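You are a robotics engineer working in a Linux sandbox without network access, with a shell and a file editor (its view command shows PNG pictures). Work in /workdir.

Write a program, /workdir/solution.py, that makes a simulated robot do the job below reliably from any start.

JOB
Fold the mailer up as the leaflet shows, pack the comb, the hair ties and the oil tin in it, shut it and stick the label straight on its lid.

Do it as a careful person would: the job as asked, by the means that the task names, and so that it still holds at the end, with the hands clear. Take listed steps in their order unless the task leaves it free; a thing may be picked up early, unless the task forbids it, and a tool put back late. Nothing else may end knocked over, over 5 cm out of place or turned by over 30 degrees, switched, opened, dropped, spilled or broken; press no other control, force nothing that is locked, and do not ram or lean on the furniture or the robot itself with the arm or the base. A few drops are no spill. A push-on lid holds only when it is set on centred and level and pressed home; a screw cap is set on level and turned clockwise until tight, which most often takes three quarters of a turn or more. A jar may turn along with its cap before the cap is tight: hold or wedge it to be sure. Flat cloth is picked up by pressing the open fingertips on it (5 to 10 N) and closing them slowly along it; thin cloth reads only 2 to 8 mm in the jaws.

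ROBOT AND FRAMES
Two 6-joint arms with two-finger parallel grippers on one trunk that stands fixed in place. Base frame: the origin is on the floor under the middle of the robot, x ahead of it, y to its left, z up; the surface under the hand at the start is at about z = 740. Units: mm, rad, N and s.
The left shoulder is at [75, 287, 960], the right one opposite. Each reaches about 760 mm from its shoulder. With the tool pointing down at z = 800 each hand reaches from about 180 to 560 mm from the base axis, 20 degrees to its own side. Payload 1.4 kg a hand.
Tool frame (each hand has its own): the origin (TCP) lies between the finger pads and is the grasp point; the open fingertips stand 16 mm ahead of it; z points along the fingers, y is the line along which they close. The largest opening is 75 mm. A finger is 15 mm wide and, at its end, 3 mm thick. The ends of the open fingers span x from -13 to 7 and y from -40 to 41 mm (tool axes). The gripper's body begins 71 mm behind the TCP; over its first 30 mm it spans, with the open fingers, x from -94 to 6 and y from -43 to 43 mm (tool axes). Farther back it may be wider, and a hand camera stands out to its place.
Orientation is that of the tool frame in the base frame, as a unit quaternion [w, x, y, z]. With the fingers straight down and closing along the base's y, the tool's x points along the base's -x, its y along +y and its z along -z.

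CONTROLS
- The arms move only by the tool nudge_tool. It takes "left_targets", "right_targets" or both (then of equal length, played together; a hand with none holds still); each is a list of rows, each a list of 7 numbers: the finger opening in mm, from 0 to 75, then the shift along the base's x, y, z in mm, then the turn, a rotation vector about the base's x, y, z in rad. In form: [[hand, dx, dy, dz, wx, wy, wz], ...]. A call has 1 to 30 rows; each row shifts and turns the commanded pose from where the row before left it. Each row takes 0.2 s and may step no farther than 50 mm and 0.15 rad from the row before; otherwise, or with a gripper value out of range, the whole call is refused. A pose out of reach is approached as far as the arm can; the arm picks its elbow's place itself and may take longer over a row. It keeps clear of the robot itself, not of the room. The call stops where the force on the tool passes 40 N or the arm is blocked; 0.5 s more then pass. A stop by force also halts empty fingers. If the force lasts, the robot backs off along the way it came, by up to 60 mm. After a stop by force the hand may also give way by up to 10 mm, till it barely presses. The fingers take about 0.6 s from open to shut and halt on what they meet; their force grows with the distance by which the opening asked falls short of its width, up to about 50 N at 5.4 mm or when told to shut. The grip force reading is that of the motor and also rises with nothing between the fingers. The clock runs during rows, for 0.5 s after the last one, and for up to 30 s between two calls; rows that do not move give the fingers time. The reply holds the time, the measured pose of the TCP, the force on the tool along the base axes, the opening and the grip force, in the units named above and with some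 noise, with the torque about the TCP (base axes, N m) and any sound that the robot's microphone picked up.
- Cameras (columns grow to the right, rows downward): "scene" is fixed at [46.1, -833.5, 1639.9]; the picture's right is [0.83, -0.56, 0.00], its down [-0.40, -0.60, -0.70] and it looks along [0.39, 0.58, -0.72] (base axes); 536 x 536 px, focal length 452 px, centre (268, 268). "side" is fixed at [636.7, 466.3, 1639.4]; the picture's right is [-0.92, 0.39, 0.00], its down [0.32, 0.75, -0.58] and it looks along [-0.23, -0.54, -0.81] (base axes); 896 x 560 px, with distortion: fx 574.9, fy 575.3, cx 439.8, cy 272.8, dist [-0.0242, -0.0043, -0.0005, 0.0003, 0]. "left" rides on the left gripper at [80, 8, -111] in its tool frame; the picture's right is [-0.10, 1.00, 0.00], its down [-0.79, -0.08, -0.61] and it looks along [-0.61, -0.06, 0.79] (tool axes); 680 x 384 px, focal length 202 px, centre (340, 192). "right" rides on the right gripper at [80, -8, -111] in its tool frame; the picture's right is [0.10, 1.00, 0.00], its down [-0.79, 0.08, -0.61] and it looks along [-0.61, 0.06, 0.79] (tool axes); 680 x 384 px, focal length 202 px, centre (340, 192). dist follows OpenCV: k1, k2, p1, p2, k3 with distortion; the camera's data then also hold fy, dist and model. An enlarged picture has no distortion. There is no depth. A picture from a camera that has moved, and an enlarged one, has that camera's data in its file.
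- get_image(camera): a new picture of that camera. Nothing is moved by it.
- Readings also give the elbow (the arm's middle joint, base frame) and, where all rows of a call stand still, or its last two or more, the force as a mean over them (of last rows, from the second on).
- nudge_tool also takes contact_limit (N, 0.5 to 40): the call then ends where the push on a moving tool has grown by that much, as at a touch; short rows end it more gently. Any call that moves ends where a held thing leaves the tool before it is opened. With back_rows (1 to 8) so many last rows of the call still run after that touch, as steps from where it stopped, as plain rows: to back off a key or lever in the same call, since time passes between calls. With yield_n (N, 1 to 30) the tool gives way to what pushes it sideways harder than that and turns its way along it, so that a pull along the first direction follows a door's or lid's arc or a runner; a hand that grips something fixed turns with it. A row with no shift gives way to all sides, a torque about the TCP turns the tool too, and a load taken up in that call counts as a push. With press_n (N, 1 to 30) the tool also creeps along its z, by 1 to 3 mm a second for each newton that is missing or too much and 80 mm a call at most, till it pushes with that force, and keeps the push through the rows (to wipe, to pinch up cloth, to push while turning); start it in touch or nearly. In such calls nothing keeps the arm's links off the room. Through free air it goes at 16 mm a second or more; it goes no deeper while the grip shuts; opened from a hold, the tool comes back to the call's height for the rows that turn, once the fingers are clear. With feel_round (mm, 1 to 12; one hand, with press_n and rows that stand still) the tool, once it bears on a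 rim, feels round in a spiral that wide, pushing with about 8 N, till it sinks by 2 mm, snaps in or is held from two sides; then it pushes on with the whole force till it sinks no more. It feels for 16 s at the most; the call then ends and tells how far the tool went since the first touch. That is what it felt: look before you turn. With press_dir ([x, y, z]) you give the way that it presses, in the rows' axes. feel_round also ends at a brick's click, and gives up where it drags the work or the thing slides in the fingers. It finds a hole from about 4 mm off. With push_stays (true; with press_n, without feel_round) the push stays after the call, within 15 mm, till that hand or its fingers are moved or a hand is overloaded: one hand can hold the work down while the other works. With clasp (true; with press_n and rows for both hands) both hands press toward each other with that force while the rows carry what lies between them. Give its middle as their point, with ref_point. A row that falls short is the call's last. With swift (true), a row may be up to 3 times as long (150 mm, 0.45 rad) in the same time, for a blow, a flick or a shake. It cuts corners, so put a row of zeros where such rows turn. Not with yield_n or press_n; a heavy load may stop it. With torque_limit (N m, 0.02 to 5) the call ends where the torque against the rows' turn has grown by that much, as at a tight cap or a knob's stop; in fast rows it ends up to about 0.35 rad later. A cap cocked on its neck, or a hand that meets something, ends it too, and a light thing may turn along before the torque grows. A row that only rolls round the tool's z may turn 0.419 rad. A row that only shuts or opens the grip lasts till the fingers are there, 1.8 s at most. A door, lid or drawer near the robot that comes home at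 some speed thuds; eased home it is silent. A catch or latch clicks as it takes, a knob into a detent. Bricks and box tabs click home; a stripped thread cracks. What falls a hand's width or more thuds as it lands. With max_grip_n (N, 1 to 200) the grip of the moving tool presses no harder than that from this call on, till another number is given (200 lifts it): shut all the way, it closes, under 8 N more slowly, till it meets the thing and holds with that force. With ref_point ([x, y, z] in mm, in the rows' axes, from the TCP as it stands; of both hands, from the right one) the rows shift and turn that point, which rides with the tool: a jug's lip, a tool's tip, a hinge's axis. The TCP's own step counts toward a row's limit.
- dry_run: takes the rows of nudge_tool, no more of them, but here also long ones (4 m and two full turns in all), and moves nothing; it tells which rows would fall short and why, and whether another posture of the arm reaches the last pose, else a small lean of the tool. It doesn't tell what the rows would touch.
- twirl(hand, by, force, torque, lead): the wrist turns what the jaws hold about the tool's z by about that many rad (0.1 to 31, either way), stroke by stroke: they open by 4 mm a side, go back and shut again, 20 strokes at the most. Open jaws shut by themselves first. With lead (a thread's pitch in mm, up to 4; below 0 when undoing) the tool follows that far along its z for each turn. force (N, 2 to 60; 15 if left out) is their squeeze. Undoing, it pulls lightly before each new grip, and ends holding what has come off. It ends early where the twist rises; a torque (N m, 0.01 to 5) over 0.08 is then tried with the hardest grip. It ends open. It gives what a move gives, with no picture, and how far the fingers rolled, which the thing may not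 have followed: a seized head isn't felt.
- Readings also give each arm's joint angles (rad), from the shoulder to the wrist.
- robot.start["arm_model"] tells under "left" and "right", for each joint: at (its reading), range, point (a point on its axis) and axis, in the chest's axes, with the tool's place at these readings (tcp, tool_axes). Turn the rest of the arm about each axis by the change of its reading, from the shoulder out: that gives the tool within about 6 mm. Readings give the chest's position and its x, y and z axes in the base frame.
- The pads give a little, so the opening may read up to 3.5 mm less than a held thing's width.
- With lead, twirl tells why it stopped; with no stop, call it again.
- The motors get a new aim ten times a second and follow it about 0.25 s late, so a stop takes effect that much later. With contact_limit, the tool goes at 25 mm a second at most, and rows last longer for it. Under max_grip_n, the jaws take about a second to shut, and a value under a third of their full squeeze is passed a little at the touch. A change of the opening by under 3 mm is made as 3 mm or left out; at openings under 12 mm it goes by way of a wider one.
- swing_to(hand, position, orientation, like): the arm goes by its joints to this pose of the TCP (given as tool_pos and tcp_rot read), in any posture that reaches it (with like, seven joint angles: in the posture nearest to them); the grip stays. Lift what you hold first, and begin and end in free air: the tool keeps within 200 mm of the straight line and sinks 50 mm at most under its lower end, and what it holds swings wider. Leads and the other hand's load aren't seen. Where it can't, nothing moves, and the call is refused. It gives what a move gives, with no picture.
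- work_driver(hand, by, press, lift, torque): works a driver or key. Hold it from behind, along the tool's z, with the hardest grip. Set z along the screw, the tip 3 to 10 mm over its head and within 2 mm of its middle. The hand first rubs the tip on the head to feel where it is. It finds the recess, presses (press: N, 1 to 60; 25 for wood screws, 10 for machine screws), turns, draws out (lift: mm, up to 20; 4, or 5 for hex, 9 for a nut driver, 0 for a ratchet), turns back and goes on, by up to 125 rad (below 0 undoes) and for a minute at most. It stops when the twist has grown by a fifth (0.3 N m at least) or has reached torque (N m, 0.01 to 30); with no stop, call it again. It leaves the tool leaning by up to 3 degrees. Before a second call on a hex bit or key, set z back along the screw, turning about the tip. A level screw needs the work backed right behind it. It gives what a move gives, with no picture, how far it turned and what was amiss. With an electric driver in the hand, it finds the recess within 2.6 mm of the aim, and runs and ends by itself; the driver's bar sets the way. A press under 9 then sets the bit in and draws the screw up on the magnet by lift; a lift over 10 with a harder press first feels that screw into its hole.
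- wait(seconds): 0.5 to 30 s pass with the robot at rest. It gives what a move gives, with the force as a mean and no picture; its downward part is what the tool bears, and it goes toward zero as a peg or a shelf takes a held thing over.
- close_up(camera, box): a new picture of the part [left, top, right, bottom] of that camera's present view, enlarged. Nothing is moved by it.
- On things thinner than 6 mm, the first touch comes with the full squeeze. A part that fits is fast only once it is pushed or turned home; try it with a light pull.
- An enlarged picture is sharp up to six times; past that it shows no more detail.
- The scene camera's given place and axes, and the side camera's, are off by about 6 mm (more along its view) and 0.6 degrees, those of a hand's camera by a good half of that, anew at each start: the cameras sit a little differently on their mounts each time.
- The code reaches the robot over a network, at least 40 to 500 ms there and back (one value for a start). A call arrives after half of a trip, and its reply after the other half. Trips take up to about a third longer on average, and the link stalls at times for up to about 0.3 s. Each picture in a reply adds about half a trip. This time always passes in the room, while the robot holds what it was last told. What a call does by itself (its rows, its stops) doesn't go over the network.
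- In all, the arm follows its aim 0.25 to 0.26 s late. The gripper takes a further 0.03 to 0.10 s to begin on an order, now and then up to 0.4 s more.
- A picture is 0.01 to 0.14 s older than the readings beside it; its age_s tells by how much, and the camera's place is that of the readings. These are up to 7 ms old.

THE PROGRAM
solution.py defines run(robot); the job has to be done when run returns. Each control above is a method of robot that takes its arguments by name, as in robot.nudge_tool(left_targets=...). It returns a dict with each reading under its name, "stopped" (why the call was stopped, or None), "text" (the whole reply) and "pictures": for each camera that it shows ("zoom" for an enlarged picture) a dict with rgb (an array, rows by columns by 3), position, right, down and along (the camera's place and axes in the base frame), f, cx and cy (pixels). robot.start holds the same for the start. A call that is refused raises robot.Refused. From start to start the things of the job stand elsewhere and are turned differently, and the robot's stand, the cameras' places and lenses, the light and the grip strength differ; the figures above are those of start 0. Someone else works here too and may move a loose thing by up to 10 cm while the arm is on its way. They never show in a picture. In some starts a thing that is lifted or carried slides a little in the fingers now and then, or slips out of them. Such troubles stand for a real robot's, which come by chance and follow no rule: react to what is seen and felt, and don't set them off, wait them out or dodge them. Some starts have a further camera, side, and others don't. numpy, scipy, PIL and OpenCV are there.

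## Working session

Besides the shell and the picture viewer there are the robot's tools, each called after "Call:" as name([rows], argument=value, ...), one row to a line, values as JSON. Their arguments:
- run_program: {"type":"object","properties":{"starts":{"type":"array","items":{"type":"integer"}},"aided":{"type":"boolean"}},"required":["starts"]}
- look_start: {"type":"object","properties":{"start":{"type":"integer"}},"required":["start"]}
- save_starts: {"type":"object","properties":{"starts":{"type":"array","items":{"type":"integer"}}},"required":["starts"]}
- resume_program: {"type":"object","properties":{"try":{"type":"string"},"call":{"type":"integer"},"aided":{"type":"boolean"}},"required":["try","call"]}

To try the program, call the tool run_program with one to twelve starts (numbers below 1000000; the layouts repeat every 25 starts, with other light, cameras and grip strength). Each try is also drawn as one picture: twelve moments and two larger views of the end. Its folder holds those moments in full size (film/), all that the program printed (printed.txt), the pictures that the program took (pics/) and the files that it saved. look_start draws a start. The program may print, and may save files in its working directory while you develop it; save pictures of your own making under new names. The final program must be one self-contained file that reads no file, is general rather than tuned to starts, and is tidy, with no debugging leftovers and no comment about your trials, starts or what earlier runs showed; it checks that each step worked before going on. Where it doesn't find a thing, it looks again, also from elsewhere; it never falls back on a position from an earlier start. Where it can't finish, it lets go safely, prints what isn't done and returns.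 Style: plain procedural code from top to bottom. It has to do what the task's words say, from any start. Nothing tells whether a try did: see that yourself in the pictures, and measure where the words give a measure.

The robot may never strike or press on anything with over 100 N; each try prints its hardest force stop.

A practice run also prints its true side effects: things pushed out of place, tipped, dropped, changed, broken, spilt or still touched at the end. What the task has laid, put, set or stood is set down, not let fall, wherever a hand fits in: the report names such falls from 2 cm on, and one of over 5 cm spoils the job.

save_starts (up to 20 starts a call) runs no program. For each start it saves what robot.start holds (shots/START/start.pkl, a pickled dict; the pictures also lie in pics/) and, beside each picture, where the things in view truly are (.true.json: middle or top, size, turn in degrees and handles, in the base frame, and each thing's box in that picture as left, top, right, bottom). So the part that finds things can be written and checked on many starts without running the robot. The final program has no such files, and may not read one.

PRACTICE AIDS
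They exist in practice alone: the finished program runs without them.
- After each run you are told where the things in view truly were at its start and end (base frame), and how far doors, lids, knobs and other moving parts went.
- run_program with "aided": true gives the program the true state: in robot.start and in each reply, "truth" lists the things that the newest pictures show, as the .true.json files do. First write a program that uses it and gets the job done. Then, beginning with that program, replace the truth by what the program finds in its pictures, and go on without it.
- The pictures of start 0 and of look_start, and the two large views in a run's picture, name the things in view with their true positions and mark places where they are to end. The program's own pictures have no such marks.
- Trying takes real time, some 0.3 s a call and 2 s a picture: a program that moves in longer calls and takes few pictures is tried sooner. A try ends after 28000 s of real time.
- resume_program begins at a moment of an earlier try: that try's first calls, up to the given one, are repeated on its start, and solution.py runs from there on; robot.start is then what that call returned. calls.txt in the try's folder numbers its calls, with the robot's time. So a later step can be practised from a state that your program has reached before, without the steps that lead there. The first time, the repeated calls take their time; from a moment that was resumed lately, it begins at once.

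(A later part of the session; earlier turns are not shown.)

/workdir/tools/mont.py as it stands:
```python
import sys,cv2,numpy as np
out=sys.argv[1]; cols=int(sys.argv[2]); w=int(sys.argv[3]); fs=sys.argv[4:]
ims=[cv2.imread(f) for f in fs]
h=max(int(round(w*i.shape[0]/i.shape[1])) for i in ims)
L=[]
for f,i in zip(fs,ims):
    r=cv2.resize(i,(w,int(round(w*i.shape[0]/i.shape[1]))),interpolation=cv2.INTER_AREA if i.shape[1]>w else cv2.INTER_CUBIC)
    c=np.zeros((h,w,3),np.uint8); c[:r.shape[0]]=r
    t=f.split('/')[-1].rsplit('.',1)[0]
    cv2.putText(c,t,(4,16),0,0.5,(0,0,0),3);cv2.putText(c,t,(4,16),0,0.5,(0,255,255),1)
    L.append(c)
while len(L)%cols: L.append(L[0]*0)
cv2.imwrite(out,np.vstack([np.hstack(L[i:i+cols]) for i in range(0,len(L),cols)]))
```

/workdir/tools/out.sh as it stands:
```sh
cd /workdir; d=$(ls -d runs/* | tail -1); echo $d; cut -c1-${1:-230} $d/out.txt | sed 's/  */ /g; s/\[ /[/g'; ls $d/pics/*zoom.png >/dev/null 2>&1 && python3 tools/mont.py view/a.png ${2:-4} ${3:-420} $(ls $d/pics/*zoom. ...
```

```bash
cd /workdir; tools/out.sh 200 4 420
```

```text
runs/051_start22
152/416 tipped l [-68 -59 48] e [-3 1 0] F [0 1 0] w 2.5 57 o [0 1 0] B [-7 3 0] bw=77 fw=89 lfe=-10 low=6 rbe=87 rfe=88
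154/422 under r [220 -19 17] e [0 -1 -1] F [1 -1 2] w 12.1 0 o [-3 0 0] B [-7 3 0] bw=77 fw=89 lbe=-10 lfe=-10 low=6 rfe=88
155/424 down r [221 -18 16] e [1 1 -1] F [1 0 2] w 11.9 0 o [-4 -1 -1] B [-6 2 0] bw=77 fw=88 lbe=-10 lfe=-10 low=0.8 rfe=88 riw=5 row=10 rwt=6
156/426 curl 20 25 r [209 -19 52] e [4 0 -3] F [3 -1 -3] w 11.9 0 o [-5 -1 -2] B [0 0 0] bw=77 fw=88 lfe=-10 low=0.8 rbe=87 rfe=88 riw=10 row=22 rwt=11
157/429 curl 35 45 r [171 -17 88] e [0 1 0] F [1 1 -2] w 11.9 0 o [-4 -1 -1] B [0 0 0] fw=89 lfe=-10 low=0.8 rbe=87 rfe=88 riw=7 row=49 rwt=8
158/432 curl 50 60 r [138 -17 99] e [-2 1 0] F [3 -3 0] w 25.7 0 o [-5 -1 -1] B [0 0 0] fw=89 lfe=-10 low=0.8 rbe=87 rfe=88 riw=5 row=73 rwt=6
159/434 curl 65 70 r [120 -19 102] e [-3 1 1] F [3 -3 1] w 60.3 0 o [-4 -1 -1] B [0 0 0] fw=89 lfe=-10 low=0.8 rbe=90 rfe=90 riw=8 row=90 rwt=10
160/436 curl 78 85 r [107 -20 87] e [6 0 -1] F [5 -2 2] w 74.5 0 o [-4 -1 -1] B [0 0 0] fw=89 lfe=-10 low=0.7 rbe=94 rfe=90 riw=13 row=90 rwt=51
161/438 curl 86 105 r [99 -21 66] e [11 -1 1] F [5 -3 4] w 74.5 0 o [-5 -1 -1] B [0 0 0] fw=89 lfe=-10 low=0.7 rbe=98 rfe=90 riw=37 row=90 rwt=67
162/440 curl 88 122 r [93 -19 46] e [9 1 -3] F [-1 1 5] w 65.5 0 o [-5 -1 -1] B [0 0 0] bw=78 fw=89 lfe=-10 low=0.7 rbe=93 rfe=90 riw=70 row=90 rwt=60
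162/440 MARK Lr
165/444 left wall r [93 -20 45] e [8 0 -4] F [0 1 2] w 65.5 1 o [3 5 1] B [2 0 0] bw=78 fw=88 lfe=-10 low=0.6 rbe=93 rfe=90 riw=70 row=90 rwt=60
167/453 behind l [-118 126 131] e [0 1 -4] F [1 -3 -2] w 0.0 44 o [8 0 -6] B [0 0 0] bw=79 fw=88 lbe=-10 llw=9 rbe=92 rfe=90 riw=70 row=89 rwt=61
168/455 lid 70 l [-117 72 134] e [1 2 -1] F [0 3 0] w 0.0 44 o [8 0 -6] B [0 -1 0] fw=88 lbe=-10 llw=10 rbe=89 rfe=89 riw=70 row=89 rwt=61
169/456 lid 55 l [-116 57 134] e [2 2 -1] F [1 5 1] w 0.0 44 o [8 0 -6] B [0 -1 1] bw=90 fw=88 lbe=-10 llw=10 rbe=90 rfe=89 riw=70 row=89 rwt=62
170/458 lid 40 l [-118 44 134] e [0 4 -1] F [-1 3 0] w 0.0 44 o [9 0 -7] B [0 -5 4] fw=88 lbe=-10 llw=10 rbe=89 rfe=89 riw=69 row=88 rwt=63
171/459 curl 89 140 r [94 -23 27] e [13 -3 -8] F [0 0 2] w 46.6 1 o [0 4 -1] B [9 -6 5] bw=90 fw=87 lbe=-10 llw=10 rbe=89 rfe=89 riw=78 row=87 rwt=67
172/461 curl 90 160 r [99 -22 20] e [15 -2 -4] F [-1 0 4] w 28.4 1 o [0 3 -1] B [6 -6 4] bw=90 fw=87 lbe=-10 llw=10 rbe=90 rfe=89 riw=89 row=89 rwt=74
173/462 STOPPED stopped in row 3 (right hand): the held thing left the tool; the commanded pose is now the measured one
174/464 curl 90 180 r [104 -23 16] e [12 -3 -2] F [1 0 -1] w 13.1 1 o [0 2 0] B [7 -5 3] bw=91 fw=87 lbe=-10 llw=10 rbe=90 rfe=90 riw=108 row=90 rwt=69
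175/465 light r [94 -26 17] e [2 -6 -2] F [0 0 -2] w 8.6 34 o [0 2 1] B [-1 -4 2] fw=87 lbe=-10 llw=13 lid=4 rbe=90 rfe=90 riw=111 row=90 rwt=69
176/467 down 6 r [94 -27 16] e [2 -7 -1] F [2 0 8] w 8.6 34 o [-1 2 1] B [-2 -5 1] fw=87 lbe=-10 llw=13 lid=4 rbe=90 rfe=90 riw=111 row=90 rwt=69
177/468 down 12 r [96 -27 15] e [3 -7 0] F [1 0 17] w 8.6 33 o [-1 2 1] B [-2 -5 1] fw=87 lbe=-10 llw=13 lid=4 rbe=90 rfe=90 riw=111 row=90 rwt=69
178/470 down 20 r [98 -30 13] e [6 -10 1] F [1 -1 28] w 8.6 33 o [-1 2 1] B [-2 -5 1] fw=87 lbe=-10 llw=13 lid=4 rbe=90 rfe=90 riw=111 row=90 rwt=69
181/475 squeezed r [94 -26 17] e [1 -6 -1] F [1 -1 1] w 8.5 55 o [-1 1 1] B [-3 -5 1] fw=87 lbe=-10 llw=12 lid=4 rbe=90 rfe=90 riw=111 row=90 rwt=69
184/479 off r [88 -19 110] e [-5 1 1] F [-1 -1 -2] w 39.4 0 o [-1 -1 1] B [3 -6 5] fw=87 lbe=-10 llw=10 rbe=90 rfe=90 riw=66 row=90 rwt=66
186/479 MARK F
```

```bash
cd /workdir; wc -l dev/*.py tools/*
```

```text
     1 dev/blob.py
    20 dev/box.py
     2 dev/cal22.py
    52 dev/dbg.py
    23 dev/e1.py
    11 dev/e10.py
    11 dev/e11.py
     4 dev/e12.py
    24 dev/e2.py
    20 dev/e3.py
    27 dev/e4.py
    30 dev/e5.py
    16 dev/e6.py
    22 dev/e7.py
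    28 dev/e8.py
    26 dev/e9.py
    46 dev/kin.py
   198 dev/mot.py
   107 dev/mot_old.py
   183 dev/s1.py
    39 dev/vis0.py
     4 tools/blob.py
    20 tools/col.py
     7 tools/common.py
    70 tools/geo.py
    14 tools/kp.py
    22 tools/lay.py
     1 tools/mk.sh
    30 tools/mock.py
    13 tools/mont.py
     8 tools/off.py
     1 tools/out.sh
    42 tools/plan.py
    16 tools/reach.py
    12 tools/t1.py
    13 tools/t10.py
     8 tools/t11.py
     6 tools/t12.py
    32 tools/t13.py
     6 tools/t2.py
    17 tools/t3.py
    23 tools/t4.py
    19 tools/t5.py
    11 tools/t6.py
     8 tools/t7.py
    11 tools/t8.py
    17 tools/t9.py
    15 tools/top.py
  1336 total
```

```bash
cd /workdir; cat dev/kin.py dev/box.py dev/mot.py
```

```text
import numpy as np, cv2, pickle, time, re
from scipy.spatial.transform import Rotation as Rot
A=lambda *v: np.array(v[0] if len(v)==1 else v,float)
def rot(v): return cv2.Rodrigues(np.asarray(v,float).reshape(3,1))[0]
def rvec(R): return Rot.from_matrix(R).as_rotvec()
def qmat(q): return Rot.from_quat([q[1],q[2],q[3],q[0]]).as_matrix()
def unit(v): v=np.asarray(v,float); return v/np.linalg.norm(v)
def T(R=None,p=(0,0,0)):
    M=np.eye(4)
    if R is not None: M[:3,:3]=R
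    M[:3,3]=p; return M
def Rz(deg): return rot([0,0,np.radians(deg)])
def Ry(deg): return rot([0,np.radians(deg),0])
def Rx(deg): return rot([np.radians(deg),0,0])
DOWN=np.diag([-1.,1,-1])
J=[0,1,3,4,5,6]
def make_arm(start,h):
    m=start['arm_model'][h]; C=A(start['chest position'])
    U,_,V=np.linalg.svd(A(m['tool_axes']).T)
    arm=dict(at=A(m['at'])[J],lo=A(m['range'])[J,0],hi=A(m['range'])[J,1],pt=A(m['point'])[J]+C,ax=A([unit(m['axis'][j]) for j in J]),tool=T(U@V,A(m['tcp'])+C))
    return dict(arm,twist=twists(arm))
def fk(arm,q,full=False):
    """The tool's pose at these joint angles (or at a stack of them); with full, also the joints' places and axes."""
    M=np.eye(4); P=[];X=[]
    for i,(p,x) in enumerate(zip(arm['pt'],arm['ax'])):
        P.append(M[...,:3,:3]@p+M[...,:3,3]); X.append(M[...,:3,:3]@x)
        W=arm['twist'][i]; t=(q[...,i]-arm['at'][i])[...,None,None]
        M=M@(np.eye(4)+np.sin(t)*W+(1-np.cos(t))*(W@W))
    M=M@arm['tool']
    return (M,A(np.broadcast_arrays(*P)),A(np.broadcast_arrays(*X))) if full else M
def twists(arm):
    W=np.zeros((6,4,4))
    for i,(p,x) in enumerate(zip(arm['pt'],arm['ax'])): W[i,:3,:3]=np.cross(np.eye(3),x); W[i,:3,3]=np.cross(p,x)
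    return W
def jac(arm,q):
    M,P,X=fk(arm,q,True)
    return M,np.vstack([np.cross(X,M[:3,3]-P).T,X.T])
def ik(arm,G,q,offset=0,margin=0.03,n=40):
    q=A(q).copy(); W=A(1,1,1,200,200,200)
    for _ in range(n):
        M,Jm=jac(arm,q); e=np.r_[G[:3,3]-M[:3,3],rvec(G[:3,:3]@M[:3,:3].T)]*W
        if np.linalg.norm(e)<0.2: break
        Jw=Jm*W[:,None]; d=np.linalg.solve(Jw.T@Jw+25*np.eye(6),Jw.T@e)
        q=np.clip(q+d*min(1,0.4/np.abs(d).max()),arm['lo']+offset+margin,arm['hi']+offset-margin)
    return q,np.linalg.norm(e)
def pose(r,h): return T(qmat(r[h+'_tcp_rot']),r[h+'_tool_pos'])
EAR=A([(95,62),(146,62),(150.5,67),(150.5,106),(127,120),(95,122)])
def quad(x0,x1,y0,y1): return A([(x0,y0),(x1,y0),(x1,y1),(x0,y1)])
PANELS={'base':(None,(0,0),(1,0),quad(-98.3,98.3,-59,59)),
 'front':('base',(0,-59),(0,-1),quad(-95,95,-124,-59)),
 'back':('base',(0,59),(0,1),quad(-95,95,59,124)),
 'lid':('back',(0,124),(0,1),quad(-87.2,87.2,124,238.6)),
 'flap':('lid',(0,238.6),(0,1),A([(83.2,238.6),(83.2,275),(76,292),(63,297),(-63,297),(-76,292),(-83.2,275),(-83.2,238.6)]))}
for s in (1,-1):
    PANELS['front ear',s]=('front',(95*s,0),(s,0),EAR*(s,-1))
    PANELS['back ear',s]=('back',(95*s,0),(s,0),EAR*(s,1))
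    PANELS['outer',s]=('base',(98.3*s,0),(s,0),quad(98.3*s,163.3*s,-60.5,60.5))
    PANELS['top',s]=(('outer',s),(163.3*s,0),(s,0),quad(163.3*s,170.2*s,-58,58))
    PANELS['inner',s]=(('top',s),(170.2*s,0),(s,0),A([(170.2,-58),(234.5,-53),(234.5,53),(170.2,58)])*(s,1))
    PANELS['wing',s]=('lid',(87.2*s,0),(s,0),A([(87.2,126),(105,130),(119,139),(134,157),(144,174),(144,212),(87.2,231)])*(s,1))
def panel_frame(name,bends):
    parent,at,out,_=PANELS[name]
    if parent is None: return np.eye(4)
    R=rot(A(out[1],-out[0],0)*np.radians(bends.get(name,0))); o=A(*at,1.5)
    return panel_frame(parent,bends)@T(R,o-R@o)
def on(name,bends,x,y,z=1.5): return (panel_frame(name,bends)@[x,y,z,1])[:3]
HANDS=('left','right')
SIDE={'left':-1,'right':1}
OTHER={'left':'right','right':'left'}
TABLE=740.
TIP=A(0,0,16)
BIAS=np.radians([0.1,-0.1,-0.25,0.05,0.08,0.08])
PLAY=np.radians([0.14,0.07,0.05,0.05,0.12,0.05])
STIFF=A(80,80,80,10,10,10)*1000
ARM={}; S={}
def band(a,q):
    """Joint friction, as the angle by which each joint trails its command."""
    M,P,X=fk(a,q,True)
    mass=[(1,(P[1]+P[2])/2,1.5),(2,(P[2]+P[3])/2,1.0),(3,(P[3]+P[4])/2,0.45),(4,P[5],0.4),(5,(M@[-35,0,-100,1])[:3],0.7)]
    load=A([abs(sum(m*(X[j,1]*(p-P[j])[0]-X[j,0]*(p-P[j])[1]) for k,p,m in mass if k>=j)) for j in range(6)])*0.00981
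    return np.radians(A(0.3,0.3,0.35,0.72,0.55,0.55)+A(0,0.11,0.11,0.22,0.1,0)*load)
def setup(robot):
    S.update(robot=robot,r=robot.start,sounds=[],bends={},blocks=[])
    for h in HANDS:
        a=ARM[h]=make_arm(robot.start,h); G=pose(robot.start,h)
        a.update(cmd=G,q=a['at'].copy(),qd=a['at'].copy(),lead=np.zeros(6),extra=np.zeros(6),w=75.,sent=75.,push=np.zeros(3),pivot=TIP,lost=False,cal=np.zeros(18))
        a['cam']=np.linalg.inv(G)@cam_T(robot.start['pictures'][h])
def true_fk(h,q,cal=None):
    a=ARM[h]; c=a['cal'] if cal is None else cal; R=rot(np.radians(c[9:12])); o=a['pt'][0]
    return T(R,o-R@o+c[6:9])@fk(a,q+np.radians(c[:6]))
def true_ik(h,G,q):
    a=ARM[h]; c=a['cal']; R=rot(np.radians(c[9:12])); o=a['pt'][0]; dq=np.radians(c[:6])
    q,e=ik(a,np.linalg.inv(T(R,o-R@o+c[6:9]))@G,q+dq,dq)
    return q-dq,e
def mount(h,cal=None):
    c=ARM[h]['cal'] if cal is None else cal
    return ARM[h]['cam']@T(rot(np.radians(c[15:18])),c[12:15])
def here(h): return true_fk(h,ARM[h]['q'])
def aim(h): return true_fk(h,ARM[h]['qd'])
def pt(M,p): return np.asarray(p,float)@M[:3,:3].T+M[:3,3]
def mix(Ma,Mb,t,pivot=TIP):
    R=rot(rvec(Mb[:3,:3]@Ma[:3,:3].T)*t)@Ma[:3,:3]
    return T(R,pt(Ma,pivot)*(1-t)+pt(Mb,pivot)*t-R@pivot)
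def gap(Ma,Mb): return np.linalg.norm(Ma[:3,3]-Mb[:3,3]),np.linalg.norm(rvec(Mb[:3,:3]@Ma[:3,:3].T))
def take(r):
    S['r']=r
    for h in HANDS: ARM[h]['q']=A(r[h+'_joint angles'])[J]
    note(r) #dbg
def state(h): a=ARM[h]; return a['qd'],a['w'],a['push'],a['pivot']
def rows_to(states):
    """Rows that take the hands to these states (joints, opening, push, its point), allowing for friction and load."""
    steps={}
    for h,(q,w,push,pivot) in states.items():
        a=ARM[h]; b=band(a,q)
        a['extra']*=np.exp(-np.abs(q-a['qd'])/0.03)
        a.update(lead=np.clip(a['lead']+8*(q-a['qd'])/b,-1,1),qd=q,push=push,pivot=pivot)
        if abs(w-a['sent'])>=3 or w==a['w']: a['sent']=w
        M,P,X=fk(a,q,True); give=np.cross(X,pt(M,pivot)-P)@push/STIFF
        G=fk(a,np.clip(q+a['lead']*b+BIAS+a['extra']+give,a['lo']+0.012,a['hi']-0.012))
        steps[h]=np.r_[G[:3,3]-a['cmd'][:3,3],rvec(G[:3,:3]@a['cmd'][:3,:3].T)]; a.update(cmd=G,w=w)
    k=int(max(max(np.linalg.norm(s[:3])/49,np.linalg.norm(s[3:])/0.147) for s in steps.values()))+1
    return [{h:[float(ARM[h]['sent']),*map(float,s/k)] for h,s in steps.items()}]*k
def play(tracks,rest=2,**limits):
    """Plays the hands' tracks of states. After a jolt has stopped them, it takes them up again, twice at most."""
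    count=max(map(len,tracks.values()))+rest; i=jolts=0; rows=[]
    while i<count or rows:
        while i<count and len(rows)<30:
            rows+=[(i,row) for row in rows_to({h:t[min(i,len(t)-1)] for h,t in tracks.items()})]; i+=1
        sent,rows=rows[:30],rows[30:]
        r=S['robot'].nudge_tool(**{h+'_targets':[row[h] for _,row in sent] for h in tracks},**limits); take(r)
        short=re.search(r'out of reach[^\n]*?row (\d+)',r['text'])
        if not r['stopped'] and not short: continue
        found=short or re.search(r'row (\d+)',r['stopped']); k=min(int(found[1]),len(sent)) if found else len(sent)
        idle={h:[state(h)] for h in HANDS if h not in tracks}
        for h in HANDS if r['stopped'] else tracks:
            a=ARM[h]; G=pose(r,h)
            if not r['stopped']:
                G=a['cmd'].copy(); a['lost']=True
                for _,row in reversed(sent[k:]+rows): G=T(rot(row[h][4:]).T@G[:3,:3],G[:3,3]-row[h][1:4])
            a.update(cmd=G,qd=a['q'].copy(),lead=np.zeros(6),extra=np.zeros(6),push=np.zeros(3))
        jolts+=1
        if jolts>2 or 'contact_limit' in limits: return False
        i=sent[k-1][0]; rows=[]
        if r['stopped']: tracks={**tracks,**idle}
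        else: i=min(i+1,count-1)
        for t in (0.25,0.5,0.75) if r['stopped'] else ():
            now={h:v[min(i,len(v)-1)] for h,v in tracks.items()}
            rows+=[(i,row) for row in rows_to({h:(ARM[h]['q']+(q-ARM[h]['q'])*t,w,push*t,pivot) for h,(q,w,push,pivot) in now.items()})]
    return True
def way(G,w=None,push=(0,0,0),pivot=TIP):
    """A waypoint: tool pose, opening, force to bear with, and the tool point that travels straight."""
    return dict(G=G,w=w,push=A(push),pivot=A(pivot))
def move(speed=30,rest=2,limits={},**paths):
    """Moves the hands through their waypoints, at so many mm a row."""
    paths={h:[way(aim(h),ARM[h]['w'],ARM[h]['push'])]+(p if isinstance(p,list) else [p]) for h,p in paths.items()}
    tracks={h:[] for h in paths}; count=max(map(len,paths.values()))
    for p in paths.values(): p+=[p[-1]]*(count-len(p))
    for i in range(count-1):
        n=1
        for p in paths.values():
            a,b=p[i],p[i+1]; b=p[i+1]=dict(b,w=a['w'] if b['w'] is None else b['w'])
            far=np.linalg.norm(pt(a['G'],b['pivot'])-pt(b['G'],b['pivot']))
            n=max(n,int(np.ceil(max(far/speed,gap(a['G'],b['G'])[1]/min(0.12,speed*0.008),np.linalg.norm(a['push']-b['push'])/4))))
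        for h,p in paths.items():
            a,b=p[i],p[i+1]
            for t in np.arange(1,n+1)/n:
                q,e=true_ik(h,mix(a['G'],b['G'],t,b['pivot']),tracks[h][-1][0] if tracks[h] else ARM[h]['qd'])
                tracks[h].append((q,a['w']+(b['w']-a['w'])*t,a['push']+(b['push']-a['push'])*t,b['pivot']))
            if e>2: say('IK short',h,e,b['G'][:3,3],np.degrees(q)) #dbg
            if e>12: dump(); raise SystemExit #dbg
    return play(tracks,rest,**limits)
def solve(h,G):
    """Joint angles for a pose, elbow up, and what is left of the miss."""
    best=None
    for seed in [ARM[h]['qd']]+[A(0.7,0.7,1.3,0.8,1.57,roll) for roll in (0.7,-1.5,1.9)]:
        q,e=true_ik(h,G,seed)
        if best is None or e<best[1]: best=q,e
        if e<1: break
    return best
def resync(h):
    """After a row has fallen short, puts the commanded pose back where it is reckoned to be."""
    a=ARM[h]
    if not a['lost']: return
    G=fk(a,a['q']); x,y,z,w=Rot.from_matrix(G[:3,:3]).as_quat()
    try: take(S['robot'].swing_to(hand=h,position=G[:3,3].tolist(),orientation=[w,x,y,z],like=list(S['r'][h+'_joint angles'])))
    except S['robot'].Refused: return
    a.update(cmd=G,qd=a['q'].copy(),lead=np.zeros(6),extra=np.zeros(6),lost=False)
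def spheres(h,Q,w):
    """Balls (middle, radius) that cover hand and arm, for each row of joint angles."""
    M,P,X=fk(ARM[h],Q+np.radians(ARM[h]['cal'][:6]),True)
    parts=[(x,s*y,z,r) for s in (1,-1) for x,y,z,r in ((0,w/2,13,5),(-6,w/2+2,-2,11),(-16,w/2+4,-24,21),(-20,20,-66,28),(-68,20,-66,28))]
    parts=A(parts+[(-44,0,z,32) for z in (-105,-135,-165)]+[(20,0,-115,8),(50,0,-115,8),(82,-8*SIDE[h],-116,22)])
    C=np.einsum('nij,kj->kni',M[:,:3,:3],parts[:,:3])+M[:,:3,3]
    motor=X[4]*np.sign(((P[4]-C[12])*X[4]).sum(-1,keepdims=True))
    links=[C[12]+motor*45,C[12]+motor*62]+[P[2]+(P[3]-P[2])*k for k in np.linspace(0,1,7)]
    return np.concatenate([C,A(links)]).transpose(1,0,2),np.r_[parts[:,3],[34]*len(links)]
def room(h,Q,w):
    """How far the arm stays from the mailer, the table, the robot and the feeder, for each row of joint angles."""
    C,r=spheres(h,Q,w); o=OTHER[h]; D,s=spheres(o,ARM[o]['q'][None],ARM[o]['w'])
    d=np.minimum(C[...,2]-TABLE-15,np.hypot(np.maximum(C[...,0]-157,0),np.maximum(C[...,2]-845,0))-18)
    d=np.minimum(d,(np.linalg.norm(C[:,:,None]-D[0],axis=-1)-s).min(-1)-10)
    blocks=[(S['B']@panel_frame(n,S['bends']),(*p[3].min(0),0),(*p[3].max(0),3)) for n,p in PANELS.items()]
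    for M,lo,hi in blocks+S['blocks']:
        L=(C-M[:3,3])@M[:3,:3]; d=np.minimum(d,np.linalg.norm(L-np.clip(L,lo,hi),axis=-1))
    return (d-r).min(1)
def joint_line(points):
    steps=[int(np.ceil((np.abs(b-a)/A(.08,.08,.1,.13,.13,.14)).max()))+1 for a,b in zip(points,points[1:])]
    return np.vstack([np.linspace(a,b,n+1)[1:] for a,b,n in zip(points,points[1:],steps)])
def route(h,q1,w):
    """Joint angles that lead to q1 round all that stands in the way."""
    a=ARM[h]; q0=a['qd']; ends=room(h,A([q0,q1]),w); luck=np.random.default_rng(0)
    def cost(via):
        Q=joint_line([q0,*via,q1]); gone=np.cumsum(np.abs(np.diff(np.vstack([q0,Q]),axis=0))@A(1,1,1,.6,.6,.3))
        wanted=np.minimum(np.minimum(ends[0]+45*gone,ends[1]+45*(gone[-1]-gone))-3,30)
        return np.maximum(wanted-room(h,Q,w),0).max(),gone[-1]
    via=np.linspace(q0,q1,4)[1:3]; best=cost(via)
    for i in range(700 if best[0] else 0):
        trial=np.clip(via+luck.normal(size=(2,6))*luck.choice([.04,.12,.3])*(luck.random((2,6))<.5),a['lo']+.12,a['hi']-.12); c=cost(trial)
        if c[0]+3*c[1]<best[0]+3*best[1]: via,best=trial,c
        if i>300 and best[0]<1: break
    if i_dbg(best): say('route',h,A(best),ends) #dbg
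    return joint_line([q0,*via,q1])
def i_dbg(b): return b[0]>3 #dbg
def swing(rest=1,**goals):
    """Takes each hand in turn to a waypoint in free air."""
    for h,goal in goals.items():
        resync(h); q,e=solve(h,goal['G']); a=ARM[h]; w=a['w'] if goal['w'] is None else goal['w']
        if e>2: say('IK short',h,e,goal['G'][:3,3],np.degrees(q)) #dbg
        if e>12: dump(); raise SystemExit #dbg
        if np.abs(q-a['q']).max()<0.03 and abs(w-a['w'])<3: continue
        play({h:[(q,w,np.zeros(3),TIP) for q in route(h,q,max(w,a['w']))]},rest)
        a['lost']|=bool(gap(here(h),aim(h))[0]>8)
        if a['lost']:
            say('RESYNC',gap(here(h),aim(h))[0]) #dbg
            resync(h); move(**{h:goal})
def grip(h,w,force=200,rest=4):
    a=ARM[h]; play({h:[(a['qd'],w,a['push'],a['pivot'])]},rest,max_grip_n=force)
    return S['r'][h+'_width']
def trim(*hands,tol=1.2,tries=3):
    """Works off what friction has left between the hands and their aims."""
    for _ in range(tries):
        off=[h for h in hands if gap(here(h),aim(h))[0]>tol]
        if not off: return
        for h in off:
            a=ARM[h]; e=a['qd']-a['q']; big=np.abs(e)>np.radians([0.08,0.1,0.1,0.2,0.25,0.4])
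            a['extra']=np.where(big,np.where(e*a['lead']>0,a['extra']+0.8*e,0),a['extra']); a['lead']=np.where(big,np.sign(e),a['lead'])
        play({h:[state(h)] for h in off},2)
def tool(z,x):
    z=unit(z); x=unit(A(x)-z*(z@A(x))); return A([x,np.cross(z,x),z]).T
def lean(azimuth,tilt):
    """The direction that points to this azimuth, so many degrees off straight down."""
    a,t=np.radians([azimuth,tilt]); return A(np.cos(a)*np.sin(t),np.sin(a)*np.sin(t),-np.cos(t))
def toward(azimuth): return lean(azimuth,90)
def hand(F,p,z,x,w=0,finger=None,push=(0,0,0)):
    """A waypoint in frame F, which may be mirrored: fingertips at p, pointing along z, camera toward x.
    With finger, the fingertip that lies toward that direction goes to p."""
    R=tool(F[:3,:3]@A(z),F[:3,:3]@A(x)); pivot=TIP
    if finger is not None: pivot=A(0,np.sign(R[:,1]@F[:3,:3]@A(finger))*w/2,16)
    return way(T(R,pt(F,p)-R@pivot),w,F[:3,:3]@A(push),pivot)
def shifted(wp,by,**changes): return dict(wp,G=T(None,by)@wp['G'],**{'push':np.zeros(3),**changes})
def rise(by,speed=25,*hands):
    move(speed,0,**{h:way(T(None,(0,0,by))@aim(h)) for h in hands})
WORLD=T(None,(0,0,TABLE))
def mirror(B,s): return B@np.diag([s,1,1,1.])
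```

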